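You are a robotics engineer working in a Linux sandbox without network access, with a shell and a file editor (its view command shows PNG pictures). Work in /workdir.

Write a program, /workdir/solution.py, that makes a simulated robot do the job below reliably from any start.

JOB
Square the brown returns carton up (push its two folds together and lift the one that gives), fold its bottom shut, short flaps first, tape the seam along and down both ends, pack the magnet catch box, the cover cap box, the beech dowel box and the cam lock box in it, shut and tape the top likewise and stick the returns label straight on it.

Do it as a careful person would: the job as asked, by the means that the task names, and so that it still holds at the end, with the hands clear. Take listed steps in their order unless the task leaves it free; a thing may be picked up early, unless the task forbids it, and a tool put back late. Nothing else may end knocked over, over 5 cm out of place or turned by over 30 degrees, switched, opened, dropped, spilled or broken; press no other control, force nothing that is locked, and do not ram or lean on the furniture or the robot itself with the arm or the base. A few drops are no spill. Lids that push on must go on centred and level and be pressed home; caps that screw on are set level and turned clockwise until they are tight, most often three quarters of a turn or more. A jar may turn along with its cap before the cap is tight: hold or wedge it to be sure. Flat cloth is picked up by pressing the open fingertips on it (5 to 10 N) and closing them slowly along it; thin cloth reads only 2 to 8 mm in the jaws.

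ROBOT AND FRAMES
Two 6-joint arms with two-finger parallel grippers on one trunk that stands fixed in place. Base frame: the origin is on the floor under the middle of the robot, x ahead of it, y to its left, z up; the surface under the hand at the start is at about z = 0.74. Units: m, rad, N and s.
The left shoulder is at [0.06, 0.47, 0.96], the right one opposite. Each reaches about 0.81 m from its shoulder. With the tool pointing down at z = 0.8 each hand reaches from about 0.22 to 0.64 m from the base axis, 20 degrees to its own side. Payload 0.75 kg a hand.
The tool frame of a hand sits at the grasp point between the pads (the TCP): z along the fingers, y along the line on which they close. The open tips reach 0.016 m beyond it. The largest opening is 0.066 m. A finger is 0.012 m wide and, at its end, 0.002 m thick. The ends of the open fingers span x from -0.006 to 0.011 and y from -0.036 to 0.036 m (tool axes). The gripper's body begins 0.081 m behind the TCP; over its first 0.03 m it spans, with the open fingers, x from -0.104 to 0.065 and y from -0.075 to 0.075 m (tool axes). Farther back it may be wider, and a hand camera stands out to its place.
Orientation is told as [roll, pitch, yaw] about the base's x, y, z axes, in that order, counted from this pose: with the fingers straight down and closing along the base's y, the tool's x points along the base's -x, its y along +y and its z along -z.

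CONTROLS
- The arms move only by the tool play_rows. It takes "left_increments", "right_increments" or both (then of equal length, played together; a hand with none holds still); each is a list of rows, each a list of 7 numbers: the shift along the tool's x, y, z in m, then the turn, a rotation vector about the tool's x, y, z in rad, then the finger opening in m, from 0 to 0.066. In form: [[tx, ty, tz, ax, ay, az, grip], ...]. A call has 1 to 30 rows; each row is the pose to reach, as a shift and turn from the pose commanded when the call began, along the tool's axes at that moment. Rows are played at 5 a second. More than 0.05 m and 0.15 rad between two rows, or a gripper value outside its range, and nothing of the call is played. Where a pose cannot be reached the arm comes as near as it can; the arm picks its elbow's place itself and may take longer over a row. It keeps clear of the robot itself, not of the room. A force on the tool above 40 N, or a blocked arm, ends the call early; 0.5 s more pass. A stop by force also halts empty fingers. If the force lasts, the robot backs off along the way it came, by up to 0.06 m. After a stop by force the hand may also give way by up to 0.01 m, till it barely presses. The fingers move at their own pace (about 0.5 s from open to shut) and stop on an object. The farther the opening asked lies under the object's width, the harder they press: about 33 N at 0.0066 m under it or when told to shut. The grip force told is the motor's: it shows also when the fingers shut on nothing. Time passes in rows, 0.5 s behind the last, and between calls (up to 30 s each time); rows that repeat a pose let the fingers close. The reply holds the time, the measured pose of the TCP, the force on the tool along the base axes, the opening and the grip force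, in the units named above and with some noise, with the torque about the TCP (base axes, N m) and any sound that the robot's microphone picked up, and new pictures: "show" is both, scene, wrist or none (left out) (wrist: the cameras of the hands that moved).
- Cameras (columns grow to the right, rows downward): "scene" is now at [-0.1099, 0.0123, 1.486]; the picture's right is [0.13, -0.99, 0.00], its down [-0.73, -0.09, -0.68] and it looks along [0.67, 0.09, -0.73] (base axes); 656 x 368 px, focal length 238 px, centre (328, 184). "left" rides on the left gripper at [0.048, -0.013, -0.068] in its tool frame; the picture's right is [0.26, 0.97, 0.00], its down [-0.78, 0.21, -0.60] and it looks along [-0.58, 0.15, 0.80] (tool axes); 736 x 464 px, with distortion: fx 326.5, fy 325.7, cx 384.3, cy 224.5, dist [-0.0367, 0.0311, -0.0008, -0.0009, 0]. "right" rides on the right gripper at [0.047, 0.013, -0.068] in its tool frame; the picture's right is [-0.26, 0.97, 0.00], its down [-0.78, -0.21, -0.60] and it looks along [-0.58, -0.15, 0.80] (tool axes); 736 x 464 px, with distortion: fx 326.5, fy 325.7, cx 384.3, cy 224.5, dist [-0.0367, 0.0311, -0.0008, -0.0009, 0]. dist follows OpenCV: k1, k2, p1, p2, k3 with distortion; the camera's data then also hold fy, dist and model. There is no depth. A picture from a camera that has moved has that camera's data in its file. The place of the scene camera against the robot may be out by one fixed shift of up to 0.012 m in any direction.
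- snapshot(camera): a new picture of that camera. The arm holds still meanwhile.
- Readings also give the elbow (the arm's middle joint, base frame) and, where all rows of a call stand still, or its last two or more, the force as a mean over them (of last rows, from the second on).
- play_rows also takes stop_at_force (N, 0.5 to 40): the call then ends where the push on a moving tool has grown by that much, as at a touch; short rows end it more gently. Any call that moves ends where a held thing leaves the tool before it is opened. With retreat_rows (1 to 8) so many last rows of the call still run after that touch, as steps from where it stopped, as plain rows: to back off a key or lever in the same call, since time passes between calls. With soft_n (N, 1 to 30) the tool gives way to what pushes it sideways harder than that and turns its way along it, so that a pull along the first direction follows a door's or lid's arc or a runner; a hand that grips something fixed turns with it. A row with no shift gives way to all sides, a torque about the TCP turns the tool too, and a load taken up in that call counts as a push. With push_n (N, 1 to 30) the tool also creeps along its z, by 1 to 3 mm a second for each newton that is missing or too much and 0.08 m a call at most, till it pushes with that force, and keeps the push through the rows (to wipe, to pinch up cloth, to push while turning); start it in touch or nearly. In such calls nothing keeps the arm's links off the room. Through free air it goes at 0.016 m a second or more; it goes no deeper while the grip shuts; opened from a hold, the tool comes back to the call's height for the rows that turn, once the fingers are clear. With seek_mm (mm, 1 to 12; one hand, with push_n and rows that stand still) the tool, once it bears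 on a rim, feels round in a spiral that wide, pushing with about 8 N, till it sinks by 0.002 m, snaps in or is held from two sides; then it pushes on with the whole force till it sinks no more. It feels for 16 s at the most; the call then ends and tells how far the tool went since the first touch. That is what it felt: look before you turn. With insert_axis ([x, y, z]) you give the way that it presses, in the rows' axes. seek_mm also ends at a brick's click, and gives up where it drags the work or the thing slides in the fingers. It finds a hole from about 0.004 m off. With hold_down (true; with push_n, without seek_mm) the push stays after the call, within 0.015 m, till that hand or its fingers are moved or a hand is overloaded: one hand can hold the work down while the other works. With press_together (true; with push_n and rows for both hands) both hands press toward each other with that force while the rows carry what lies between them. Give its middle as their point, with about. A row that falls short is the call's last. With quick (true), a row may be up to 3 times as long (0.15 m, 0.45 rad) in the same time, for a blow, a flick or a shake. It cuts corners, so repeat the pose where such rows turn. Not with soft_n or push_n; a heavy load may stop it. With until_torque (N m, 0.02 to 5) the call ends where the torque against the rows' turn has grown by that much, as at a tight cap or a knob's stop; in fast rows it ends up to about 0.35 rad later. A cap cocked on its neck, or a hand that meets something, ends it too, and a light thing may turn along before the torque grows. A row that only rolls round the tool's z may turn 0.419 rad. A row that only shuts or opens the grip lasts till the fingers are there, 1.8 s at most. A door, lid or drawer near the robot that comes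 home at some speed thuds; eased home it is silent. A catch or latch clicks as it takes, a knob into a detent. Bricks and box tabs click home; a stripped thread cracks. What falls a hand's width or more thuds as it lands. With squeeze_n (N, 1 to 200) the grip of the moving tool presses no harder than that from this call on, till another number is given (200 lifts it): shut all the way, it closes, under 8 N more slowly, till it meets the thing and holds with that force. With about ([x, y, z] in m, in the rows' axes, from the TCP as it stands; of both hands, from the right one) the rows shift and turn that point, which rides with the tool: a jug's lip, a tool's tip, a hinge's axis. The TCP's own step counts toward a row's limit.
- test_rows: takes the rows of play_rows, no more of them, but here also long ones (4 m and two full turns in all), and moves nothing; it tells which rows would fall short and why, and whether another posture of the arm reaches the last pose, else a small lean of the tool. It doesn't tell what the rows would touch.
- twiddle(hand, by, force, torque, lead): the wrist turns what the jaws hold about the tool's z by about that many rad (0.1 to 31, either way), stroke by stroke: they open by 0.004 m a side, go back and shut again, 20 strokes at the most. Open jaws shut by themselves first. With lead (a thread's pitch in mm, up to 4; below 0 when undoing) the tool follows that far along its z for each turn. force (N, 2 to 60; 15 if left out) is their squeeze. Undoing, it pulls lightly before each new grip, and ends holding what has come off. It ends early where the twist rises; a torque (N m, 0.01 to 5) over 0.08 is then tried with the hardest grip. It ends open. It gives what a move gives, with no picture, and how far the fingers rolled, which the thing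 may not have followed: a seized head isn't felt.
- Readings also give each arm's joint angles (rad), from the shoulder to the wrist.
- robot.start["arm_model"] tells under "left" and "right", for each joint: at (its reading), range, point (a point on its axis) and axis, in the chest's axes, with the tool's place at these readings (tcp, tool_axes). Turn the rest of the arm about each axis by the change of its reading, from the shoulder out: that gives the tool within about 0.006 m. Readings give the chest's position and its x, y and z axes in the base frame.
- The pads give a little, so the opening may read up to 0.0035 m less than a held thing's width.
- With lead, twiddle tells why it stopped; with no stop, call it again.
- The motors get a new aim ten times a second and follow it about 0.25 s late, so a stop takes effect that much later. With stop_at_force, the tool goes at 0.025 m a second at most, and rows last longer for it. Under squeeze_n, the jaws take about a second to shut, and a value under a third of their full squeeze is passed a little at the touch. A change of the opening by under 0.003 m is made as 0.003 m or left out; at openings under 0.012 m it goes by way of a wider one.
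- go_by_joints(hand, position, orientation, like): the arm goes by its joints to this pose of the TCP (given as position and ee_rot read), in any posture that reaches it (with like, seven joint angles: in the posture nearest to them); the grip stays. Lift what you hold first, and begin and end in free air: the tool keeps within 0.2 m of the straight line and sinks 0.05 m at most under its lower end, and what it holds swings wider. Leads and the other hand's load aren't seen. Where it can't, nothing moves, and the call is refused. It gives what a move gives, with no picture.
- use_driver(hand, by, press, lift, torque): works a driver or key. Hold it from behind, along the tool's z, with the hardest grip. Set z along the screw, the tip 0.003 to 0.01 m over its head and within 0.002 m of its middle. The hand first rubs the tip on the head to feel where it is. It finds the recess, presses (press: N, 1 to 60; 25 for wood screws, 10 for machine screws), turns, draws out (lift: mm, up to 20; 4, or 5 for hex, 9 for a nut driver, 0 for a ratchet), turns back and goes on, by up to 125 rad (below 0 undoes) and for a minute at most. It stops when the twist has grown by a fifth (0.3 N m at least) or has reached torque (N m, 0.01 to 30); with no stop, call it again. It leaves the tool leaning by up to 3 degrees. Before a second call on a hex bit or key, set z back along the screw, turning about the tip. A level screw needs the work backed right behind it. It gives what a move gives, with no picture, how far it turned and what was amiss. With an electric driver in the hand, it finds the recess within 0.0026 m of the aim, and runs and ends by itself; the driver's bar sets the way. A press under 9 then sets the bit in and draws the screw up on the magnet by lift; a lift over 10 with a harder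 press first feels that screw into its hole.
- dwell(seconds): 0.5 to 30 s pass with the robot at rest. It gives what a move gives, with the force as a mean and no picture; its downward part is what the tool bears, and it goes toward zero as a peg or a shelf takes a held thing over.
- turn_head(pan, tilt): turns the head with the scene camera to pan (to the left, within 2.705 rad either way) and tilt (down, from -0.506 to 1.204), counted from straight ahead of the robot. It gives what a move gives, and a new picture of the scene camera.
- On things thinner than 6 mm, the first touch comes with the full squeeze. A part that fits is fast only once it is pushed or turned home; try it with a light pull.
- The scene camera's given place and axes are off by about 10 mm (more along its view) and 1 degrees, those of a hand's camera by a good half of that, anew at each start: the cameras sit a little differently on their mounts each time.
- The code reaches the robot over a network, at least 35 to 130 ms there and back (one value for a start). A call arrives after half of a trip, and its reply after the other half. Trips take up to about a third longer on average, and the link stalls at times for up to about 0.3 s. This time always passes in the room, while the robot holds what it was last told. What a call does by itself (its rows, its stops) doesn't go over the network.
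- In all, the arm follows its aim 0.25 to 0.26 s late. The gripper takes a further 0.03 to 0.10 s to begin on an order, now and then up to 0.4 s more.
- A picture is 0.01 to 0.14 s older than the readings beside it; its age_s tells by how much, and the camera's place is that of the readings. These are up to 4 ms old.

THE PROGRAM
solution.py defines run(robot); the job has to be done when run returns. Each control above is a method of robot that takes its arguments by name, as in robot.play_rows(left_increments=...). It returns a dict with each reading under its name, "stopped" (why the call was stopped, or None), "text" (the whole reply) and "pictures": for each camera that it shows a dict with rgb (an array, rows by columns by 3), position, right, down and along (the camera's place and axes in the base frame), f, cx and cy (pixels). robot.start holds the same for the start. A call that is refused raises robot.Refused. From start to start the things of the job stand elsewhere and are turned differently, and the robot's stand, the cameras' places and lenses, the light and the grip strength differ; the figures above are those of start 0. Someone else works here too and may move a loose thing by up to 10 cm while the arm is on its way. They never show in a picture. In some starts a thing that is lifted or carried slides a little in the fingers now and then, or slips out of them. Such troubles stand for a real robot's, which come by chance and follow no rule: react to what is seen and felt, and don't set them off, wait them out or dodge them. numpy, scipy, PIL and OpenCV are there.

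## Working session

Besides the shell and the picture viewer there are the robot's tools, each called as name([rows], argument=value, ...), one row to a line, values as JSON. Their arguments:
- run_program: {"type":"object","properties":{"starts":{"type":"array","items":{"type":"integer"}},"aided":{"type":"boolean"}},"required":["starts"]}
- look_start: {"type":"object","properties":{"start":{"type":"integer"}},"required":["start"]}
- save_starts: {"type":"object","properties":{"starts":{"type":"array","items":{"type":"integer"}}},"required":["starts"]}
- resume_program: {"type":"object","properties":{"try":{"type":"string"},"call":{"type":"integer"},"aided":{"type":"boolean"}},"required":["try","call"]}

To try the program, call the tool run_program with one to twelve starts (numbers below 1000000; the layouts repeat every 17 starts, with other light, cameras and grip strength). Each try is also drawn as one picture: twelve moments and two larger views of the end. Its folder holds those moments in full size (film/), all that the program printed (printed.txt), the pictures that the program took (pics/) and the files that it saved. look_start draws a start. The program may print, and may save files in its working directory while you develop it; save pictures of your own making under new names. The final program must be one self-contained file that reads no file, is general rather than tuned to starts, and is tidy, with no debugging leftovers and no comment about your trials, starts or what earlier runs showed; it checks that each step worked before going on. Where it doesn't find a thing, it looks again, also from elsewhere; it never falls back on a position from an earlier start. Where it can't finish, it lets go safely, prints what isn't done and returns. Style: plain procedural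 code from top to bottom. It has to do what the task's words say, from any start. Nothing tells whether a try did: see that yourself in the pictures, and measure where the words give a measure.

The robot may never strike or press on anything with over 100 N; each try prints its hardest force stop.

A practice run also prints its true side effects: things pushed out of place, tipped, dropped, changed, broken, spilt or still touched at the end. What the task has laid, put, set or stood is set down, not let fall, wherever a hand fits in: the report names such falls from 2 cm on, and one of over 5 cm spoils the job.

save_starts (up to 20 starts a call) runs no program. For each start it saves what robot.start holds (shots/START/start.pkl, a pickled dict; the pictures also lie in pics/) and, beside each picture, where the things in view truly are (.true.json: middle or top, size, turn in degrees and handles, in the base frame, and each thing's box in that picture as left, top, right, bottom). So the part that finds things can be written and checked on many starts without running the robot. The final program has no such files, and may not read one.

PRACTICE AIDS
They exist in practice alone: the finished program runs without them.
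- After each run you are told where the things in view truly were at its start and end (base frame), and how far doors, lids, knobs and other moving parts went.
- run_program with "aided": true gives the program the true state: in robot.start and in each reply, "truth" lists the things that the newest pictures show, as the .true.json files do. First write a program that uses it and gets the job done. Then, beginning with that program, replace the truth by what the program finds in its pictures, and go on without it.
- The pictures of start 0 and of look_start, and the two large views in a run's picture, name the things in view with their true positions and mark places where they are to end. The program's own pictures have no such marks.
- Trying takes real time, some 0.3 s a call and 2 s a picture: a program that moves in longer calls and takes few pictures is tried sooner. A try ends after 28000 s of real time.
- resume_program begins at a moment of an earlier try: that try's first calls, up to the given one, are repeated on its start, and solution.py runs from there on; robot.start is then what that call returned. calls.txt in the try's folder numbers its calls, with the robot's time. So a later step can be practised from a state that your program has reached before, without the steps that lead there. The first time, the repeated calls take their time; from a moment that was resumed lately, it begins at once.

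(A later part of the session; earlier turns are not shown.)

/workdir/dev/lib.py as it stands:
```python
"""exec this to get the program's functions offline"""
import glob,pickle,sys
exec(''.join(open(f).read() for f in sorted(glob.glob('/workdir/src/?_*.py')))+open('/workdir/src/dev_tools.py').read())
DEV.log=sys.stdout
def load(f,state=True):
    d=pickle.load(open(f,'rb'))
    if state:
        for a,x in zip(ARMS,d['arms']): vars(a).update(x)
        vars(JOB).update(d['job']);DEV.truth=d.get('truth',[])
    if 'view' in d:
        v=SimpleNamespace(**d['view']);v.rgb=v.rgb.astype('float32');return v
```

View /workdir/dev/v.png

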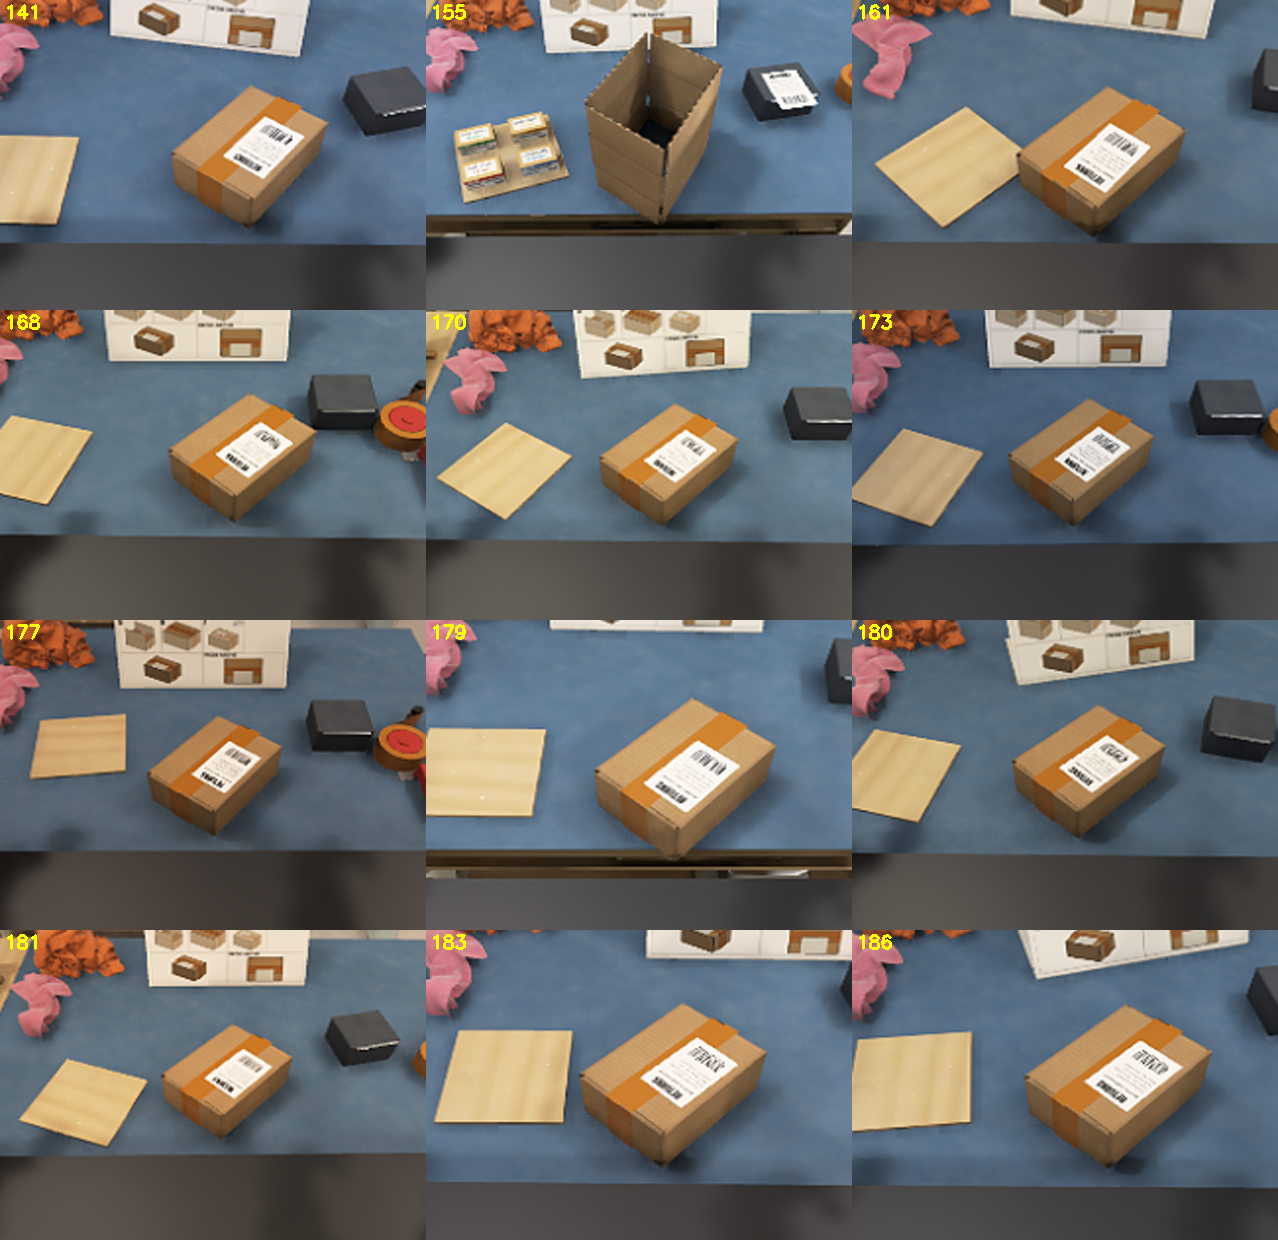

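```bash
cd /workdir; awk '/^== /{on=($2=="stick_label"||$2=="press_label")} on' runs/092_start179/log.txt | grep -vE "^    [0-9]+ [lr] " | cut -c1-150 | head -50; echo; for s in 141 161 168 170 173 177 180 181 183 186; do grep -E "hanging|LABEL" runs/092_start$s/log.txt | cut -c1-140; done
```

```text
== stick_label call 688 t=1250 real 1987
  v153s_stick_label t=1250  phi=89.4 bt=90
    label spot [0.96, 0.89, 0.79]
  v154r_stick_label t=1260 
    label spot [0.96, 0.68, 0.66]
    label [0.3 -1.5 3.1 0.1 0.0 -8.1] 0.98
   ready label the carton 0.95
   choose right the label 1.0 0
    route 2 0.011 [0.1   0.043]
  v155r_stick_label t=1276 
    label [-1.9 1.2 -1.0 1.3 -4.4 -0.0] 0.85
  v156s_stick_label t=1284 K[0.377 -0.049 0.793] x[-0.72 0.69 0.00] z[-0.00 -0.00 1.00] phi=89.4 bb=90 bt=90 ft=90 rb=90
    carton r0 (0.381 -0.051 136.2) skew -0.7 flaps [90 90 90 90] share 0.82 ERR [4.9 -2.0] -0.0 skew -0.6
   laying 0.95
    route 2 0.0 [0.064 0.026]
   choose left the label 0.99 0
  v157s_stick_label t=1303 K[0.377 -0.049 0.792] x[-0.72 0.69 -0.00] z[-0.00 -0.00 1.00] phi=89.4 bb=90 bt=90 ft=90 lb=90 lt=93 rb=90
    carton r0 (0.381 -0.051 136.3) skew -0.8 flaps [90 90 90 90] share 0.86 ERR [4.6 -1.4] -0.2 skew -0.6
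  v158l_stick_label t=1306 
    hanging [-17.2 -1.4 8.5 43.6 3.3 -4.7] 0.65
  v159l_laid t=1311 
{'name': 'returns label', 'centre': [0.341, -0.054, 0.853], 'size': [0.076, 0.114, 0.0], 'yaw': 47.0, 'tilt': 1, 'foot_top_z': [0.844, 0.863]}
  v160l_left t=1326 
{'name': 'returns label', 'centre': [0.343, -0.055, 0.848], 'size': [0.076, 0.114, 0.0], 'yaw': 47.0, 'tilt': 0, 'foot_top_z': [0.844, 0.851]}
== press_label call 732 t=1339 real 2156
   choose right the label 1.0 0
  v161s_press_label t=1343 K[0.377 -0.049 0.792] x[-0.73 0.69 -0.00] z[-0.00 0.00 1.00] phi=89.4 bt=90 ft=90 lt=93
    carton r0 (0.381 -0.051 136.4) skew -0.7 flaps [90 90 90 90] share 0.89 ERR [4.2 -1.4] -0.4 skew -0.6
  v162r_press_label t=1343 
    label [-0.8 -0.8 2.7 0.1 0.3 8.6] 0.48
    label [-2.6 -3.7 -0.8 0.0 -0.1 -0.5] 0.20
    label [-1.6 1.0 4.2 0.3 -0.4 2.6] 0.29
    label [3.9 -3.0 -2.6 -0.1 -0.4 11.9] 0.23
    label [4.0 2.3 -1.5 0.3 -0.3 -72.8] 0.16
  v163r_press_label t=1378 
    label [-0.6 -1.1 2.3 0.1 -0.0 9.4] 0.48
    label [-2.6 -3.8 -1.8 0.1 -0.1 -3.1] 0.20
    label [-0.9 -0.1 5.8 0.5 -0.3 -5.6] 0.25
    label [5.3 -3.2 -2.7 -0.2 -0.4 15.0] 0.24
    label [8.2 5.0 1.9 0.1 0.4 9.1] 0.39
   LABEL None {'name': 'returns label', 'centre': [0.343, -0.055, 0.845], 'size': [0.076, 0.114, 0.0], 'yaw': 47.0, 'tilt': 0, 'foot_top_z': [0.844, 0
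   TROUBLE the label is not seen to sit straight on the carton
  v164s_press_label t=1392 K[0.377 -0.049 0.792] x[-0.73 0.69 0.00] z[0.00 0.00 1.00] phi=89.4 bt=90 rt=93
    carton r0 (0.382 -0.051 136.4) skew -0.6 flaps [90 90 87 90] share 0.83 ERR [4.8 -2.1] -0.3 skew -0.6
   choose right the label 1.0 0
  v165s_press_label t=1396 K[0.377 -0.049 0.792] x[-0.73 0.68 -0.00] z[-0.00 0.00 1.00] phi=89.4 bt=90 ft=90 lt=93 rt=93
    carton r0 (0.381 -0.051 136.4) skew -0.6 flaps [90 90 87 90] share 0.90 ERR [4.4 -1.8] -0.4 skew -0.6
  v166r_press_label t=1396 
    label [-0.5 -0.9 2.4 0.1 -0.1 8.2] 0.48
    label [-2.6 -3.6 -1.6 0.1 -0.1 -3.9] 0.19

    hanging [-2.3 -1.6 6.3 -7.0 12.5 -4.7] 0.78
   LABEL [1.5 -0.1 1.9 0.5 -1.2 2.7] {'name': 'returns label', 'centre': [0.358, -0.07, 0.845], 'size': [0.076, 0.114, 0.0], 'yaw': 52.0, 't
    hanging [-15.6 0.3 4.2 -40.3 -113.2 -70.3] 0.70
   LABEL [9.2 5.6 -9.0 -1.3 -1.1 63.7] {'name': 'returns label', 'centre': [0.326, -0.067, 0.847], 'size': [0.076, 0.114, 0.0], 'yaw': 51.0,
    hanging [-1.8 -4.4 -4.8 -16.1 -92.2 6.3] 0.45
   LABEL [1.3 1.4 1.8 -0.1 -0.4 -9.3] {'name': 'returns label', 'centre': [0.358, -0.047, 0.845], 'size': [0.076, 0.114, 0.0], 'yaw': 46.0, 
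    hanging [-1.9 -2.9 -5.0 -12.7 -100.7 3.3] 0.48
   LABEL [0.4 -0.5 2.2 0.7 -0.7 -13.6] {'name': 'returns label', 'centre': [0.363, -0.07, 0.845], 'size': [0.076, 0.114, 0.0], 'yaw': 46.0, 
    hanging [-3.0 -1.8 -5.1 -6.3 -88.3 7.0] 0.44
   LABEL [0.6 0.6 2.3 0.3 0.0 -7.5] {'name': 'returns label', 'centre': [0.364, -0.046, 0.845], 'size': [0.076, 0.114, 0.0], 'yaw': 45.0, 't
    hanging [-2.3 0.6 5.4 0.5 22.9 -8.2] 0.80
   LABEL [1.9 1.7 1.0 0.1 0.2 8.2] {'name': 'returns label', 'centre': [0.364, -0.031, 0.845], 'size': [0.076, 0.114, 0.0], 'yaw': 52.0, 'ti
    hanging [0.1 -3.6 -3.1 -5.4 -103.7 13.0] 0.44
   LABEL [2.0 1.1 0.9 0.1 -1.3 -9.4] {'name': 'returns label', 'centre': [0.359, -0.044, 0.845], 'size': [0.076, 0.114, 0.0], 'yaw': 44.0, '
    hanging [2.8 -4.9 -5.2 -13.6 -107.5 9.3] 0.41
   LABEL [-1.0 2.4 0.8 0.1 -0.7 -4.9] {'name': 'returns label', 'centre': [0.365, -0.072, 0.845], 'size': [0.076, 0.114, 0.0], 'yaw': 46.0, 
    hanging [2.8 -0.5 -0.2 -69.2 -68.1 26.9] 0.55
   LABEL [-4.2 0.1 2.7 0.2 -0.9 -18.7] {'name': 'returns label', 'centre': [0.359, -0.067, 0.845], 'size': [0.076, 0.114, 0.0], 'yaw': 45.0,
    hanging [0.6 -4.7 -3.5 -0.7 -88.6 9.2] 0.44
   LABEL [0.9 1.2 2.3 0.5 -1.7 -11.7] {'name': 'returns label', 'centre': [0.357, -0.067, 0.845], 'size': [0.076, 0.114, 0.0], 'yaw': 45.0, 
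```

```bash
cd /workdir; sed -n 150,444p src/e_fold.py
```

```text
            (105, 15, 50, 34, 1, 3), (137, 42, 60, 58, 1, 3.5), (105, 12, 50, 32, 1, 1.5), (90, 0, 44, 24, 1, 0)]


def flat_blocks():
    return [] if JOB.flat is None else [block(JOB.flat, FLAT_POINTS.min(axis=0), FLAT_POINTS.max(axis=0) + 0.04 * Z)]


def see_flat(near=None):
    """The flat carton's pose as the scene camera sees it, near a pose or anywhere; None where it does not lie flat."""
    view = look()
    flat = spot_flat_carton(view) if near is None else near
    sight = None if flat is None else sight_flat_carton(view, flat, 8)
    if sight:
        def moved(x):
            return flat @ nudge((x[0], x[1], 0, 0, 0, x[2]))

        def misfit(x):
            return sight[1] @ twist_of(inverse(moved(x) @ sight[0]) @ view.camera)

        x = solve(misfit, vec(0.1, 0.1, 0.5), 15.0, rounds=2)[0]
        log("    flat", fmt(moved(x)[:2, 3], 1, 3), "%.1f" % yaw_of(moved(x)), "misfit %.1f" % np.linalg.norm(misfit(x)), "ERR", fmt((moved(x) - true_flat())[:2, 3], 1000) if true_carton()[0] is not None else "")  #D
        return moved(x) if np.linalg.norm(misfit(x)) < 15 else None


def check_flat_stayed(flat):
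    seen = see_flat(flat)
    if seen is None or np.abs(put(seen, FLAT_POINTS) - put(flat, FLAT_POINTS)).max() > 0.006:
        raise Lost("the carton has been moved")


def front_corner(point, heading, lean):
    """The leaning fingers' pose with the leading corners of their tips at a point."""
    return fingers(point, heading, lean) @ shift(x=0.003)


def astride(point, lean):
    """The right hand's pose with its outer fingertip at a point, and the inner one over the carton."""
    return fingers(point, 90, lean, 90) @ shift(y=FOLD_GRIPS[1] / 2)


def at_fold(arm, flat, gap, height):
    """The arm's fingertips beside the flat carton's fold on its side, at a height over the table."""
    if arm is LEFT:
        return flat @ front_corner((0, LENGTH / 2 + gap, 0.006 + height), -90, 23)
    return flat @ astride((0, -LENGTH / 2 - WIDTH - gap, 0.0025 + height), 22)


def fold_grips(flat, angle, tilt, left_lean, right_lean):
    """Both hands' poses at the folds, with the carton opened to an angle and tilted up on its lower right edge."""
    edge = vec(0, -LENGTH / 2, CARD)
    left = edge + LENGTH * spin(X, tilt)[:3, 1] + 0.0035 * Z
    right = edge - WIDTH * spin(X, tilt - angle)[:3, 1] + 0.0015 * Z
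    return flat @ front_corner(left, -90, left_lean), flat @ astride(right, right_lean)


def plan_at_folds(ways):
    """The merit of a way for each hand, for the fingers as well as for the arms."""
    room = min(distance(np.concatenate([put(T, finger_points(grip)) for T in way]), things("carton"))
               for way, grip in zip(ways, FOLD_GRIPS))
    return together([best_plan(arm, [way], obstacles("carton")) for arm, way in zip(ARMS, ways)], room / 0.015)


def plan_breaking(flat):
    return plan_at_folds([[at_fold(arm, flat, *stop) for stop in ((0.012, 0.08), (0.009, 0.03), (0.006, 0.003))] for arm in ARMS])


def plan_opening(flat, goal):
    return plan_at_folds(list(zip(*(fold_grips(blend(flat, goal, key[4]), *key[:4]) for key in SQUARING))))


def dragging_way(start, goal, stance):
    way = [blend(start, goal, part) @ stance for part in (0, 0.33, 0.67, 1)]
    return [raised(way[0], 0.05), *way, raised(way[-1], 0.06)]


def drag(arms, plans, force):
    """Sets the fingertips flat on a thing, and draws it over the table. Unless the pull is allowed for, they dig in."""
    glide(*((arm, [raised(plan[1], 0.005)]) for arm, plan in zip(arms, plans)), speed=0.05)
    settle(*arms)
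    feel(*((arm, -0.0015 * Z) for arm in arms))
    ways = [[raised(T, (arm.goal - plan[1])[2, 3]) for T in plan[1:]] for arm, plan in zip(arms, plans)]
    glide(*((arm, [way[0]] * 2, -force * Z) for arm, way in zip(arms, ways)))
    pulls, aheads = [force] * len(arms), [unit((way[-2] - way[0])[:3, 3] + 1e-6 * X) for way in ways]
    for part in np.linspace(0, 1, 9)[1:]:
        glide(*((arm, [blend(way[0], way[-2], part)], pull * ahead - force * Z)
                for arm, way, pull, ahead in zip(arms, ways, pulls, aheads)), speed=0.04)
        pulls = [np.clip(pull - 600 * (miss(arm) @ ahead), 0, 2.5 * force) for arm, pull, ahead in zip(arms, pulls, aheads)]
    glide(*((arm, [way[-2], way[-2]], 0 * Z) for arm, way in zip(arms, ways)))
    glide(*((arm, way[-1:]) for arm, way in zip(arms, ways)))
    park(*arms)


def plan_dragging(flat, goal):
    spots = {"left": [(-0.01, 0.06, 0.01), (-0.07, 0.06, 0.01), (-0.09, 0.08, 0.01)],
             "right": [(-0.01, -0.18, 0.015), (-0.06, -0.21, 0.015), (0.03, -0.12, 0.015)]}
    return together([best_plan(arm, [dragging_way(flat, goal, fingers(spot, -heading * arm.side, 4))
                                     for spot in spots[arm.name] for heading in (60, 90, 30)], obstacles("carton"), 0.4)
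                     for arm in ARMS])


def drag_flat(flat, goal):
    plans = take_places(plan_dragging(flat, goal), (0.04, 0.04), "draw the flat carton clear")
    check_flat_stayed(flat)
    drag(ARMS, plans, 6)


def between_tips(poses):
    """From the right hand's outer fingertip to the left hand's fingertips."""
    return put(poses[0], TIP * Z) - put(poses[1], (0, -FOLD_GRIPS[1] / 2, TIP))


def break_open(flat):
    """Pushes the flat carton's two folds together and lifts the right one, until it gives. Gives the carton's pose.

    The left fingertips stand on the table. The right one pushes level with the crease: any lower, the card locks.
    """
    plans, inward = take_places(plan_breaking(flat), FOLD_GRIPS, "get at the carton's folds"), flat[:3, 1]
    check_flat_stayed(flat)
    both(plans, slice(1, None), speed=0.06)
    settle(LEFT, RIGHT)
    feel((LEFT, -0.0015 * Z), (RIGHT, -0.0015 * Z))
    log("   TOUCH", fmt([(arm.goal - at_fold(arm, flat, 0, 0))[2, 3] for arm in ARMS], 1000))  #D
    glide((LEFT, [LEFT.goal] * 2, -5 * Z), (RIGHT, [raised(RIGHT.goal, 0.0015)] * 2))
    feel((RIGHT, 0.003 * inward))
    log("   LOW %.1f" % (1000 * np.linalg.norm(between_tips((LEFT.pose, RIGHT.pose)))), fmt(miss(LEFT), 1000), fmt(miss(RIGHT), 1000))  #D
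    move(RIGHT, pose(-0.005 * inward) @ RIGHT.goal, pose(0.0065 * Z - 0.005 * inward) @ RIGHT.goal)
    settle(RIGHT, within=0.0007)
    log("   UP", fmt(miss(RIGHT), 1000))  #D
    feel((RIGHT, 0.002 * inward))
    span, low = np.linalg.norm(between_tips((LEFT.pose, RIGHT.pose))), RIGHT.goal
    log("   SPAN %.1f" % (1000 * span), fmt(miss(LEFT), 1000), fmt(miss(RIGHT), 1000)); peek("c", RIGHT)  #D
    for lift, squeeze in BREAKING:
        along = unit(between_tips((LEFT.pose, RIGHT.pose)))
        give_way(RIGHT, along)
        lifted = pose(lift * unit(Z - along * along[2])) @ RIGHT.goal
        glide((LEFT, [LEFT.goal] * 3, -6 * Z - squeeze * along),
              (RIGHT, [blend(RIGHT.goal, lifted, part) for part in (0.33, 0.67, 1)], squeeze * along))
        across = between_tips((LEFT.pose, RIGHT.pose))
        shrunk, height = span - np.linalg.norm(across), -across[2]
        log("   B", squeeze, "h %.0f" % (1000 * height), "shrunk %.1f" % (1000 * shrunk), fmt(miss(LEFT), 1000), fmt(miss(RIGHT), 1000), "F", fmt(LEFT.force, 1, 0), fmt(RIGHT.force, 1, 0), "w%.1f" % (1000 * RIGHT.width)); peek("b")  #D
        if shrunk > 0.015 and height < 0.03:
            raise Trouble("the fingers slip off the carton's folds")
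        if shrunk > 0.009 and height > 0.04:
            return flat @ shift(y=(LEFT.pose - at_fold(LEFT, flat, 0, 0))[:3, 3] @ inward)
    glide((LEFT, [LEFT.goal], -5 * Z - 8 * inward), (RIGHT, [low], 8 * inward), speed=0.04)
    raise Trouble("the carton does not open")


def open_past_square(flat, goal, keys):
    """Takes the folds through the keys, well past square, so that the carton springs back square."""
    for before, after in zip(keys, keys[1:]):
        grips = [fold_grips(blend(flat, goal, key[4]), *key[:4]) for key in np.linspace(before, after, 5)[1:]]
        both(list(zip(*grips)), slice(None), after[5], unit(between_tips(grips[-1])), 0.06)
        log("   A", after[0], fmt(miss(LEFT), 1000), fmt(miss(RIGHT), 1000), "F", fmt(LEFT.force, 1, 0), fmt(RIGHT.force, 1, 0), "w%.1f" % (1000 * RIGHT.width)); peek("phi%d" % after[0])  #D
        if after[0] > 130:
            take(JOB.robot.dwell(seconds=5))
    away = [shift(*(0.02 * arm.side * goal[:3, 1] + 0.01 * Z)) @ arm.goal for arm in ARMS]
    both([[T] for T in away], slice(None), speed=0.05)
    glide((LEFT, [shift(y=0.03, z=0.15) @ away[0]]), (RIGHT, [raised(away[1], 0.06)]), speed=0.2)
    JOB.skew = -1.5
    note_carton(goal @ spin(Z, 90), LYING)


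# ---------------------------------------------------------------- moving the carton

def clasp(arm, spot, bearing, twirl):
    """The open fingertips flat on the short wall at the arm's end, the hand tilted a little toward a bearing."""
    return (pose(arm.side * END * X + spot) @ spin(X, bearing) @ spin(Z, 90 + 90 * arm.side) @ shift(-0.0007)
            @ fingers((0, 0, 0), 0, 83, twirl))


def cage(arm, diagonal, roll, lean, twirl):
    """The open fingers astride an upright corner at the arm's end."""
    upright = spin(X, -roll) @ spin(Z, 90 - 90 * arm.side)
    corner = upright @ shift(END, diagonal * (WIDTH / 2 + CARD), 0.025) @ spin(Z, 45 * diagonal)
    return corner @ fingers((0.006 * math.cos(math.radians(lean)) - OPEN / 2, 0, 0), 180, lean, twirl)


def plan_carrying(way, grips, outward, leeway_out):
    """Plans for both hands to come in along the outward line, take the carton through a list of poses, and leave."""
    found = []
    for arm in ARMS:
        out, options = pose(arm.side * leeway_out * outward), []
        for grip in grips(arm):
            options.append([way[0] @ out @ grip, *(carton @ grip for carton in way), way[-1] @ out @ grip,
                            raised(way[-1] @ out @ grip, 0.01)])
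        found.append(best_plan(arm, options, obstacles("carton")))
    room = room_for(put(inverse(carton_at(np.eye(4), UPRIGHT)), carton_points(UPRIGHT)), way[2:])
    return together(found, room)


def plan_turn(start, first_roll, goal, last_roll):
    """A turn about the carton's length by a quarter or not at all, held between the hands by its short walls."""
    way = [carton_at(blend(start, goal, part), first_roll + (last_roll - first_roll) * part, 0.015)
           for part in np.linspace(0, 1, 9)]
    way = [carton_at(start, first_roll), *way, carton_at(goal, last_roll, 0.003)]
    up = sum(spin(X, -roll)[:3, 2] for roll in {first_roll, last_roll})
    holds = [(0.033, (45, -45, 30, -30))] + [(0.053, (0, 20, -20))] * (first_roll == last_roll)
    return max((plan_carrying(way, lambda arm: [clasp(arm, up * (0, height, 0.036 if up[2] > 0 else 0.005), offset - (first_roll + last_roll) / 2, twirl)
                                                for offset in offsets for twirl in (0, 180)], X, 0.022)
                for height, offsets in holds), key=lambda each: min(each[0], 0.3))


def plan_slide(start, goal, roll):
    """A slide on the table, with the hands astride opposite corners. Flaps that stand up need them to lean well.

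    On its side the carton has no upright corners, and is carried instead.
    """
    if roll % 180:
        return plan_turn(start, roll, goal, roll)
    way = [carton_at(blend(start, goal, part), roll) for part in np.linspace(0, 1, 7)]
    leans = (55, 47, 40, 62) + (32, 25) * int(JOB.flaps[int(roll == UPSIDE_DOWN)].min() > 80)
    return max((plan_carrying(way, lambda arm: [cage(arm, diagonal, roll, lean, 0) for lean in leans],
                              spin(X, -roll)[:3, :3] @ unit((1, diagonal, 0)), 0.025) for diagonal in (-1, 1)),
               key=lambda each: each[0])


def carry(planned, squeeze, what):
    plans = take_places(planned, (OPEN, OPEN), what)
    check_carton_stayed()
    first, last = (unit(plans[0][k][:3, 3] - plans[0][k + step][:3, 3]) for k, step in ((0, 1), (-2, -1)))
    both(plans, slice(1, 2), speed=0.04)
    both([[plan[1]] * 3 for plan in plans], slice(None), squeeze, first)
    both(plans, slice(2, -3), squeeze, last)
    both(plans, slice(-3, -2), squeeze, last, 0.03)
    both([[plan[-3]] * 3 for plan in plans], slice(None))
    both(plans, slice(-2, None), speed=0.06)


def turn_carton(stand, roll):
    before = JOB.roll
    carry(plan_turn(JOB.stand, before, stand, roll), 8, "turn the carton")
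    note_carton(stand, roll)
    park(LEFT, RIGHT)
    see_carton(others=[(before, JOB.skew)])
    if JOB.roll == before:
        raise Trouble("the carton has not turned over")


def slide_carton(stand):
    """A firm hold on the corners of the open tube would push it out of square."""
    carry(plan_slide(JOB.stand, stand, JOB.roll), {UPRIGHT: 4, UPSIDE_DOWN: 2}.get(JOB.roll, 8), "slide the carton")
    note_carton(stand, JOB.roll)
    park(LEFT, RIGHT)
    see_carton()


def plan_shove(faces, length, leans, *besides):
    """The merit, plan, posture and arm for open fingertips to push one of some faces, frames with x along the push."""
    stops = ((-0.026, 0.07), (-0.018, 0), (length - 0.005, 0), (length - 0.016, 0.004), (length - 0.026, 0.07))
    plans = [[face @ fingers((x, 0, z), 0, lean, roll) for x, z in stops] for face in faces for lean in leans for roll in (0, 180)]
    hand, blocks = np.r_[finger_points(OPEN), HAND_POINTS], things() + flat_blocks()
    plans = [plan for plan in plans if distance(np.r_[put(plan[0], hand), put(plan[1], hand)], blocks) > 0.002]
    return max(((*best_plan(arm, plans, obstacles(*besides), 0.5), arm) for arm in ARMS), key=lambda each: each[0])


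def shove(planned, check_stayed, what):
    """Pushes a thing over the table with one hand. Close to the table, the fingertips first feel for it."""
    score, plan, posture, arm = planned
    log("   shove", arm.name, what, round(score, 2))  #D
    if score <= 0:
        raise Trouble(f"the arms find no way to push the {what}")
    arm.grip = OPEN
    swing(arm, plan[0], posture)
    check_stayed()
    move(arm, plan[1], speed=0.05)
    settle(arm)
    if put(plan[1], TIP * Z)[2] < TABLE + 0.01:
        feel((arm, -0.0015 * Z))
        move(arm, *[raised(arm.goal, 0.0025)] * 2)
    move(arm, *(raised(T, (arm.goal - plan[1])[2, 3]) for T in plan[2:]), speed=0.04)
    park(arm)


def shove_carton(goal):
    """Pushes the carton by a wall to where it can be taken between the hands, or at least toward a place.

    Gives whether there was a way to do so.
    """
    best, heights = (0.0, None, None), (0.09, 0.11) if JOB.roll == UPSIDE_DOWN else (0.035, 0.06, 0.085)
    for turn in range(0, 360, 180 if JOB.roll % 180 else 90):
        wall = JOB.stand @ spin(Z, turn) @ shift(-(WIDTH / 2 + CARD if turn % 180 else END))
        for length in (0.015, 0.03, 0.045, 0.06, 0.08):
            moved = pose(length * wall[:3, 0]) @ JOB.stand
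            if room_for(carton_points(JOB.roll), [moved]) <= 0 or moved[0, 3] < JOB.edge + 0.065:
                continue
            worth = np.clip(plan_slide(moved, goal, JOB.roll)[0], 0, 0.4) + apart(JOB.stand, goal) - apart(moved, goal)
            if worth > 0.008:
                planned = plan_shove([raised(wall, z) for z in heights], length, (45, 55, 35), "carton")
                best = max(best, (min(planned[0], 0.3) * worth, planned, moved), key=lambda each: each[0])
    if best[0] > 0:
        shove(best[1], check_carton_stayed, "carton")
        note_carton(best[2], JOB.roll)
        see_carton()
    return best[0] > 0
```

```bash
cd /workdir; awk '/^== /{on=($2=="turn_upside_down"||$2=="fold_shut")} on' runs/092_start155/log.txt | grep -vE "^    [0-9]+ [lr] " | cut -c1-130 | head -70; cat dev/q5.py
```

```text
== turn_upside_down call 166 t=265 real 384
   ready turn the carton 0.77
   PLACE turn the carton 0.48 (0.385 -0.060 100)
   places turn the carton 0.48
    route 2 -0.001 [0.1  0.02]
    route 2 0.0 [0.1  0.02]
  v052s_turn_upside_down t=282 K[0.388 -0.124 0.818] x[-0.13 0.99 0.00] z[0.99 0.13 0.00] phi=89.7 
    carton r90 (0.396 -0.126 97.7) skew -1.5 flaps [0 -2 0 -0] share 0.73 ERR [7.6 -2.1] 0.4 skew -0.3
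    route 2 0.0 [0.02 0.1 ]
    route 2 0.0 [0.019 0.1  ]
  v053s_turn_upside_down t=309 K[0.438 -0.048 0.818] x[-0.16 0.99 -0.00] z[0.99 0.16 0.00] phi=88.8 
    carton r180 (0.395 -0.055 100.6) skew 0.6 flaps [-0 1 -0 0] share 0.49 ERR [-42.2 -6.8] 1.2 skew -1.2
    carton r90 (0.445 -0.048 99.8) skew -2.2 flaps [0 -3 0 -0] share 0.80 ERR [7.7 -0.0] 0.4 skew -1.2
   TROUBLE the carton has not turned over
  v054s_turn_upside_down t=320 K[0.438 -0.048 0.818] x[-0.16 0.99 -0.00] z[0.99 0.16 0.00] phi=88.8 
    carton r90 (0.445 -0.048 99.8) skew -2.2 flaps [0 -3 0 0] share 0.81 ERR [7.6 0.1] 0.4 skew -1.2
   ready turn the carton -0.11
   PLACE turn the carton 0.48 (0.385 -0.060 100)
   places slide the carton 0.03
    route 2 0.0 [0.1   0.019]
  v055s_turn_upside_down t=362 K[0.437 -0.048 0.818] x[-0.16 0.99 0.00] z[0.99 0.16 -0.00] phi=88.8 
    carton r90 (0.445 -0.048 99.8) skew -2.2 flaps [0 -3 0 0] share 0.81 ERR [7.5 -0.1] 0.4 skew -1.2
    route 2 -0.003 [0.018 0.1  ]
    route 2 -0.002 [0.02 0.1 ]
  v056s_turn_upside_down t=385 K[0.380 -0.060 0.818] x[-0.17 0.99 -0.00] z[0.99 0.17 0.00] phi=90.0 
    carton r90 (0.386 -0.061 100.0) skew -0.9 flaps [0 -4 0 0] share 0.70 ERR [6.5 -0.7] 0.2 skew 0.0
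   ready turn the carton 0.44
   PLACE turn the carton 0.48 (0.385 -0.060 100)
   places turn the carton 0.48
    route 2 -0.0 [0.1   0.018]
    route 2 0.0 [0.1  0.02]
  v057s_turn_upside_down t=401 K[0.380 -0.060 0.818] x[-0.17 0.99 0.00] z[0.99 0.17 -0.00] phi=90.0 
    carton r90 (0.386 -0.061 100.0) skew -1.0 flaps [0 -4 0 -0] share 0.70 ERR [6.2 -0.9] 0.1 skew 0.0
    route 2 0.0 [0.02 0.1 ]
    route 2 0.0 [0.019 0.1  ]
  v058s_turn_upside_down t=428 K[0.486 -0.041 0.866] x[-0.22 0.98 0.00] z[0.00 0.00 -1.00] phi=88.1 
    carton r180 (0.497 -0.040 102.8) skew -0.9 flaps [-0 -1 -2 0] share 0.74 ERR [10.6 0.4] 0.2 skew -1.9
    carton r90 (0.543 -0.030 100.5) skew -0.3 flaps [0 -4 0 1] share 0.47 ERR [56.5 10.4] -2.1 skew -1.9
== fold_shut call 222 t=428 real 640
   ready shut the carton -inf
   PLACE shut the carton 0.50 (0.380 -0.050 135)
   shove right carton 0.86
  v059s_fold_shut t=446 K[0.486 -0.041 0.866] x[-0.22 0.98 -0.00] z[0.00 -0.00 -1.00] phi=88.1 
    carton r180 (0.496 -0.040 102.5) skew -0.9 flaps [-0 -1 -2 -0] share 0.72 ERR [10.5 0.6] -0.2 skew -1.9
  v060s_fold_shut t=458 K[0.476 0.009 0.866] x[-0.24 0.97 -0.00] z[0.00 -0.00 -1.00] phi=88.1 
    carton r180 (0.486 0.009 103.4) skew -2.3 flaps [-0 -1 -2 -1] share 0.63 ERR [10.2 -0.5] -0.7 skew -1.9
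   ready shut the carton -inf
   PLACE shut the carton 0.50 (0.380 -0.050 135)
   places slide the carton 0.5
    route 2 0.0 [0.1   0.013]
    route 2 0.0 [0.1   0.012]
  v061s_fold_shut t=469 K[0.476 0.009 0.866] x[-0.24 0.97 -0.00] z[0.00 -0.00 -1.00] phi=88.1 
    carton r180 (0.486 0.012 104.3) skew -1.0 flaps [-0 -2 -2 -0] share 0.63 ERR [9.7 2.0] 0.2 skew -1.9
    route 2 0.0 [0.016 0.1  ]
  v062s_fold_shut t=489 K[0.382 -0.042 0.866] x[-0.79 0.61 0.00] z[-0.00 -0.00 -1.00] phi=82.8 
    carton r180 (0.390 -0.043 142.8) skew -6.5 flaps [-0 -2 -2 -0] share 0.66 ERR [8.7 -1.0] 0.2 skew -7.2
   ready shut the carton -inf
   PLACE shut the carton 0.50 (0.380 -0.050 135)
   places slide the carton 1.0
    route 2 0.0 [0.1   0.006]
  v063s_fold_shut t=498 K[0.381 -0.042 0.866] x[-0.79 0.61 -0.00] z[0.00 -0.00 -1.00] phi=82.8 
    carton r180 (0.390 -0.043 142.8) skew -7.0 flaps [-0 -2 -2 0] share 0.63 ERR [8.3 -0.9] 0.2 skew -7.2
    route 2 0.0 [0.007 0.1  ]
  v064s_fold_shut t=516 K[0.382 -0.041 0.866] x[-0.80 0.60 0.00] z[-0.00 -0.00 -1.00] phi=82.0 
    carton r180 (0.390 -0.042 143.5) skew -7.7 flaps [-0 -1 -2 0] share 0.68 ERR [8.7 -0.8] 0.0 skew -8.0
   ready shut the carton -inf
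   PLACE shut the carton 0.50 (0.380 -0.050 135)
   places slide the carton 1.0
    route 2 0.0 [0.1   0.005]
  v065s_fold_shut t=525 K[0.381 -0.041 0.866] x[-0.80 0.60 0.00] z[0.00 0.00 -1.00] phi=82.0 
exec(open('/workdir/dev/lib.py').read())
load(sys.argv[1]);print('stand',fmt(JOB.stand[:2,3],1,3),round(yaw_of(JOB.stand)),'edge',JOB.edge,'board',fmt(JOB.board[:2,3],1,3),round(yaw_of(JOB.board)),'moved',fmt(JOB.board_moved,1000,0),[fmt(a.error[:6],1,2) for a in ARMS])
tests=eval(sys.argv[2]);P=eval(sys.argv[3])
for m in ((0,0,0),(0,0,7),(0,0,-7),(0,-.04,0),(0,-.04,7),(0,-.08,0),(-.03,0,0),(-.03,-.04,0),(.03,-.04,0),(0,0.04,0)):
    S=shift(*m[:2])@P@spin(Z,m[2]);print(m,fmt([t(S) for t in tests],1,2))
```

```bash
cd /workdir; awk '/^== /{on=($2=="fold_shut")} on' runs/092_start155/log.txt | grep -E "carton r|TROUBLE|ready|short|places" | cut -c1-110 | tail -n +14 | head -30; cat src/f_flaps.py; sed -n 1,140p src/e_fold.py; ls runs/092_start155/*.pkl | grep ck_
```

```text
    carton r180 (0.390 -0.042 143.7) skew -7.7 flaps [-0 -1 -2 1] share 0.64 ERR [8.8 -1.1] 0.3 skew -8.0
    carton r180 (0.391 -0.041 144.0) skew -8.2 flaps [-1 -1 -2 1] share 0.66 ERR [8.9 -0.8] -0.3 skew -8.4
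   ready shut the carton -inf
   places slide the carton 1.0
    carton r180 (0.391 -0.041 144.1) skew -8.4 flaps [-1 -1 -2 1] share 0.66 ERR [9.0 -0.8] -0.2 skew -8.4
    carton r180 (0.391 -0.041 144.5) skew -8.4 flaps [-1 -1 -2 1] share 0.67 ERR [9.2 -0.5] -0.0 skew -8.7
   places fold the short flaps -inf
   TROUBLE the arms find no way to fold the short flaps
    carton r180 (0.391 -0.041 144.6) skew -8.4 flaps [-1 -1 -2 1] share 0.65 ERR [9.3 -0.4] -0.0 skew -8.7
   ready shut the carton -inf
   places slide the carton 1.0
    carton r180 (0.391 -0.041 144.7) skew -8.5 flaps [-1 -1 -2 1] share 0.64 ERR [9.1 -0.6] 0.1 skew -8.7
    carton r180 (0.392 -0.041 145.4) skew -8.6 flaps [-1 -1 -2 1] share 0.66 ERR [9.1 -0.6] 0.0 skew -9.0
   ready shut the carton -inf
   places slide the carton 1.0
    carton r180 (0.391 -0.041 145.8) skew -8.6 flaps [-1 -1 -2 1] share 0.65 ERR [9.0 -0.9] 0.4 skew -9.0
    carton r180 (0.392 -0.040 146.1) skew -8.8 flaps [-1 -1 -2 1] share 0.67 ERR [9.0 -0.8] 0.2 skew -9.3
   ready shut the carton -inf
   places slide the carton 1.0
    carton r180 (0.392 -0.040 146.2) skew -8.9 flaps [-1 -1 -2 1] share 0.63 ERR [8.9 -1.0] 0.3 skew -9.3
    carton r180 (0.393 -0.039 146.9) skew -9.1 flaps [-1 -1 -2 1] share 0.67 ERR [9.0 -0.6] 0.4 skew -9.7
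   ready shut the carton -inf
   places slide the carton 1.0
    carton r180 (0.393 -0.039 146.8) skew -9.4 flaps [-1 -1 -2 1] share 0.66 ERR [8.9 -0.8] 0.3 skew -9.7
    carton r180 (0.393 -0.038 147.7) skew -9.9 flaps [-1 -1 -2 1] share 0.70 ERR [9.4 -0.4] -0.1 skew -10.2
   ready shut the carton -inf
   places slide the carton 1.0
    carton r180 (0.393 -0.038 147.8) skew -10.1 flaps [-1 -1 -2 1] share 0.67 ERR [9.1 -0.5] -0.0 skew -10.2
    carton r180 (0.393 -0.038 148.1) skew -10.1 flaps [-1 -1 -2 1] share 0.70 ERR [9.0 -0.5] -0.0 skew -10.5
   places fold the short flaps -inf


# ---------------------------------------------------------------- the flaps

LONG, SHORT = slice(0, 2), slice(2, 4)
SPREAD = -35


def rim(stand=None, roll=None):
    """The frame amid the hinges of the long flaps that are uppermost."""
    stand, roll = (JOB.stand, JOB.roll) if stand is None else (stand, roll)
    return stand @ shift(z=middle_height(roll) + LONG_WALL / 2)


def long_hinge(top, side):
    """The frame of a long flap's hinge, with x outward and z up."""
    return top @ spin(Z, 90 * side) @ shift(x=(WIDTH + CARD) / 2)


def short_hinge(top, side):
    return top @ spin(Z, 90 - 90 * side) @ shift((LENGTH + CARD) / 2, 0, (SHORT_WALL - LONG_WALL) / 2)


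def on_flap(hinge, angle, radius, skew, lean, roll, gap=0.0):
    """The fingertips on the outer face of a flap that is folded in by an angle."""
    return hinge @ fingers(put(spin(Y, -angle), (CARD + gap, 0, radius)), 180 + skew, lean, roll)


def plan_pair(options_for):
    """The best plans for both hands, the right one clear of the left."""
    found, blocks = [], obstacles("carton")
    for arm in ARMS:
        found.append(best_plan(arm, options_for(arm), blocks))
        blocks = blocks + [each for T in (found[0][1] or [])[4:-4:3] for each in hand_blocks(T)]
    return together(found)


def there_and_back(first, way, lift):
    """A plan that leads to a way and along it, comes back by four poses, and rises from there."""
    return [first, *way, *way[-2:-6:-1], raised(way[-5], lift)]


def plan_spreading(top):
    def option(arm, lean, skew):
        way = [on_flap(long_hinge(top, -arm.side), angle, 0.05, skew, lean, 0, -0.012) for angle in range(18, -79, -12)]
        return there_and_back(raised(way[0], 0.05), way, 0.05)
    return plan_pair(lambda arm: [option(arm, *each) for each in ((30, 90), (30, 110), (40, 90), (30, 70))])


def plan_short_folds(top):
    def option(arm, roll):
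        hinge = short_hinge(top, arm.side)
        way = [on_flap(hinge, angle, 0.045, 0, np.interp(angle, (90, 135, 180), (20, 10, -5)), roll)
               for angle in np.linspace(0, 165, 9)]
        return there_and_back(on_flap(hinge, 0, 0.05, 0, 20, roll, 0.022), way, 0.085)
    return plan_pair(lambda arm: [option(arm, roll) for roll in (90, -90)])


def plan_long_folds(top, first):
    """Plans to fold in the long flaps, which stand at the first angle."""
    def option(arm, *stance):
        hinge = long_hinge(top, -arm.side)
        way = [on_flap(hinge, angle, np.interp(angle, (-30, 0), (0.055, 0.04)), *stance)
               for angle in (*np.linspace(first, 30, 4), 45, 60, 75, 88, 97)]
        return there_and_back(on_flap(hinge, first, 0.06, *stance, 0.032), way, 0.04)
    return plan_pair(lambda arm: [option(arm, skew, lean, roll) for lean in (40, 50) for skew in (30, 0, -30, 45, -45)
                                  for roll in (180, 90, -90)])


def bend_flaps(planned, force, what, which, angle, turns=((0, 1),)):
    """Takes the hands through their plans, letting the creases set halfway, and looks for the flaps near an angle.

    The hands go step by step, since the carton slides away from one that gets ahead. A flap that does not go all the way
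    is held for longer. Gives how far the fingertips got.
    """
    plans = take_places(planned, (0.0, 0.0), what)
    check_carton_stayed()
    both(plans, slice(1, 2), speed=0.04)
    for hands in turns:
        for k in range(2, len(plans[0]) - 5):
            glide(*((ARMS[n], [plans[n][k]], force * unit((plans[n][k] - plans[n][k - 1])[:3, 3])) for n in hands), speed=0.04)
    tips = [put(arm.pose, TIP * Z) for arm in ARMS]
    peek("bent")  #D
    take(JOB.robot.dwell(seconds=5 if max(np.linalg.norm(miss(arm)) for arm in ARMS) < 0.0145 else 30))
    both(plans, slice(-5, None), speed=0.06)
    upper_flaps()[which] = angle
    note_carton(JOB.stand, JOB.roll)
    park(LEFT, RIGHT)
    see_carton(12)
    return tips


def spread_long_flaps():
    """Bends the long flaps outward, so that the hand fits in between them."""
    bend_flaps(plan_spreading(rim()), 0, "spread the flaps", LONG, SPREAD)


def fold_short_flaps():
    """Folds the short flaps well past level, so that they spring back to level."""
    bend_flaps(plan_short_folds(rim()), 0, "fold the short flaps", SHORT, 90)


def fold_long_flaps():
    """A long flap that is down already is held down first, which keeps the short flaps out of the other one's way."""
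    flap_of = (1, 0) if JOB.roll == UPSIDE_DOWN else (0, 1)
    before = upper_flaps()[list(flap_of)]
    turns = [(0, 1)] if before.max() < 20 else np.argsort(-before)[:, None]
    tips = bend_flaps(plan_long_folds(rim(), min(before.min(), 0)), 6, "fold the long flaps", LONG, 52, turns)
    for arm, tip, flap in zip(ARMS, tips, flap_of):
        outward, _, up = put(inverse(long_hinge(rim(), -arm.side)), tip)
        log("   reached %.0f" % math.degrees(math.atan2(-outward, up)))  #D
        if math.degrees(math.atan2(-outward, up)) < 55:
            upper_flaps()[flap] = -5
            note_carton(JOB.stand, JOB.roll)

# ---------------------------------------------------------------- the carton

# A stand is a frame on the table under the carton's middle, with x along its length, toward the left hand.
LENGTH, WIDTH, CARD, FLAP = 0.21, 0.15, 0.004, 0.076
LONG_WALL, SHORT_WALL = 0.101, 0.094
END, TOP = LENGTH / 2 + CARD, CARD / 2
UPRIGHT, LYING, UPSIDE_DOWN = 0, 90, 180


def middle_height(roll, skew=0.0):
    """The height of the carton's middle as it rests on the table, rolled about its length from upright."""
    up, across = math.cos(math.radians(roll)), abs(math.sin(math.radians(roll)))
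    return across * (WIDTH / 2 * math.cos(math.radians(skew)) + CARD) + abs(up) * (LONG_WALL / 2 + (CARD / 2 if up > 0 else FLAP))


def carton_at(stand, roll, lift=0.0, skew=0.0):
    return stand @ shift(z=middle_height(roll, skew) + lift) @ spin(X, roll)


def carton_blocks(frame, skew, flaps):
    """The walls and flaps about the carton's middle.

    flaps has a row of angles for the top and one for the bottom: the two long flaps, then the two short ones.
    """
    blocks = []
    for wall, side in enumerate((-1, 1, -1, 1)):
        if wall < 2:
            face, span, height = spin(Z, -skew) @ shift(y=side * WIDTH / 2) @ spin(Z, skew + 90 * side), LENGTH, LONG_WALL
        else:
            face, span, height = shift(side * LENGTH / 2) @ spin(Z, 90 - 90 * side - skew), WIDTH, SHORT_WALL
        blocks.append(block(frame @ face, (0, -span / 2, -height / 2), (CARD, span / 2, height / 2)))
        for end, angle in zip((0, 180), flaps[:, wall]):
            hinge = frame @ face @ spin(X, end) @ shift(CARD / 2, 0, height / 2) @ spin(Y, -angle)
            blocks.append(block(hinge, (-CARD / 2, 0.002 - span / 2, 0), (CARD / 2, span / 2 - 0.002, FLAP)))
    return blocks


def carton_points(roll):
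    """Points on the edges of the walls and flaps, in the frame of the stand."""
    blocks = carton_blocks(carton_at(np.eye(4), roll, skew=JOB.skew), JOB.skew, JOB.flaps)
    return block_edges(blocks, 0.012)(blocks)[0]


def note_carton(stand, roll):
    """Notes where the carton stands, with a block for its body and one for what sticks out on either side."""
    JOB.stand, JOB.roll, points = stand, roll % 360, carton_points(roll)
    side = np.sign(points[:, 1]) * (np.abs(points[:, 1]) > WIDTH / 2 + 0.014)
    JOB.blocks["carton"] = [bounds(stand, points[side == each]) for each in set(side)]


def upper_flaps():
    """The angles of the flaps that are uppermost; writing to them changes what is known of the carton."""
    return JOB.flaps[int(JOB.roll == UPSIDE_DOWN)]


def spot_carton(view, roll, skew):
    """The stand, to a centimetre, near the known one at which the carton's outline best parts card from the rest."""
    vote, best = np.clip(4 * (hue(view) - 0.6), -1, 1), (-math.inf, None)
    moves = corners((-0.14, -0.14, 0), (0.14, 0.14, 0), 29)[::29]
    for turn in range(-48, 49, 8):
        stand = JOB.stand @ spin(Z, turn)
        blocks = carton_blocks(carton_at(stand, roll, skew=skew), skew, JOB.flaps)
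        points, ahead = block_edges(blocks, 0.012)(blocks)
        sides = silhouette_sides(view, points, ahead, blocks, [])
        normals = (normals_at(project(view, points), project(view, ahead)) * sides[:, None])[sides != 0]
        pixels = project(view, points[sides != 0] + moves[:, None])
        score = np.nan_to_num(sample(vote, pixels - 3 * normals) - sample(vote, pixels + 3 * normals)).mean(axis=1)
        score -= 0.5 * np.linalg.norm(moves, axis=1) + 0.002 * abs(turn)
        best = max(best, (score.max(), pose(moves[score.argmax()]) @ stand), key=lambda each: each[0])
    return best[1]


def sight_carton(view, roll, skew, loose):
    """Fits the carton. Gives the share of its outline that fits, and its stand, roll, skew and flaps."""
    def unpack(x):
        return stand @ shift(x[0], x[1]) @ spin(Z, x[2]), roll, skew + x[3], JOB.flaps + x[4:].reshape(2, 4)

    def blocks_at(x):
        moved, _, skewed, flaps = unpack(x)
        return carton_blocks(carton_at(moved, roll, skew=skewed), skewed, flaps)

    stand, play = spot_carton(view, roll, skew), np.full((2, 4), 0.5)
    play[int(roll == UPSIDE_DOWN)] = loose
    edges, hiding = block_edges(blocks_at(np.zeros(12)), 0.006), robot_blocks()
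    sizes = np.r_[0.02, 0.02, 10, 2 + 6 * (roll == LYING), play.ravel()]
    x, share = fit_outline(view, warmth(view), lambda x: edges(blocks_at(x)), sizes, (8, 6, 4, 2.5, 2), 10,
                           lambda x: silhouette_sides(view, *edges(blocks_at(x)), blocks_at(x), hiding))
    compare_carton(*unpack(x), share)  #D
    return share, *unpack(x)


def see_carton(loose=1.0, others=()):
    """Finds the carton anew, and its upper flaps within about so many degrees. Gives how far it had moved.

    Where it does not look as expected, the other pairs of roll and skew are tried as well.
    """
    for _ in range(3):
        view = look()
        found = [sight_carton(view, JOB.roll, JOB.skew, loose)]
        found += [sight_carton(view, *other, loose) for other in others if found[0][0] < 0.85]
        share, stand, roll, skew, flaps = max(found, key=lambda each: each[0] + 0.06 * (each is found[0]))
        moved = np.abs(put(stand, (END * X, -END * X)) - put(JOB.stand, (END * X, -END * X))).max()
        if share > (0.43 if moved < 0.006 and roll == JOB.roll else 0.55):
            JOB.skew, JOB.flaps = skew, flaps
            note_carton(stand, roll)
            return moved
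        take(JOB.robot.dwell(seconds=1.0))
    raise Trouble("the carton is not to be seen as it should stand")


def check_carton_stayed():
    if see_carton() > 0.008:
        raise Lost("the carton has been moved")


def both(plans, part, squeeze=0.0, along=X, speed=0.08):
    """Takes both hands through a part of their plans, pressing toward each other."""
    glide(*((arm, plan[part], -squeeze * arm.side * along) for arm, plan in zip(ARMS, plans)), speed=speed)


def together(found, room=1.0):
    """The merit, the plans and the first postures of what was found for each arm."""
    return min(room, *(each[0] for each in found)), [each[1] for each in found], [each[2] for each in found]


def take_places(planned, grips, what):
    """Brings both hands to the beginnings of their plans."""
    score, plans, starts = planned
    log("   places", what, round(score, 2))  #D
    if score <= 0:
        raise Trouble(f"the arms find no way to {what}")
    for arm, plan, posture, grip in zip(ARMS, plans, starts, grips):
        arm.grip = grip
        swing(arm, plan[0], posture)
    return plans


# ---------------------------------------------------------------- squaring up

runs/092_start155/ck_calibrate.pkl
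runs/092_start155/ck_fold_shut.pkl
runs/092_start155/ck_look_round.pkl
runs/092_start155/ck_make_room.pkl
runs/092_start155/ck_square_up.pkl
runs/092_start155/ck_turn_upside_down.pkl
```

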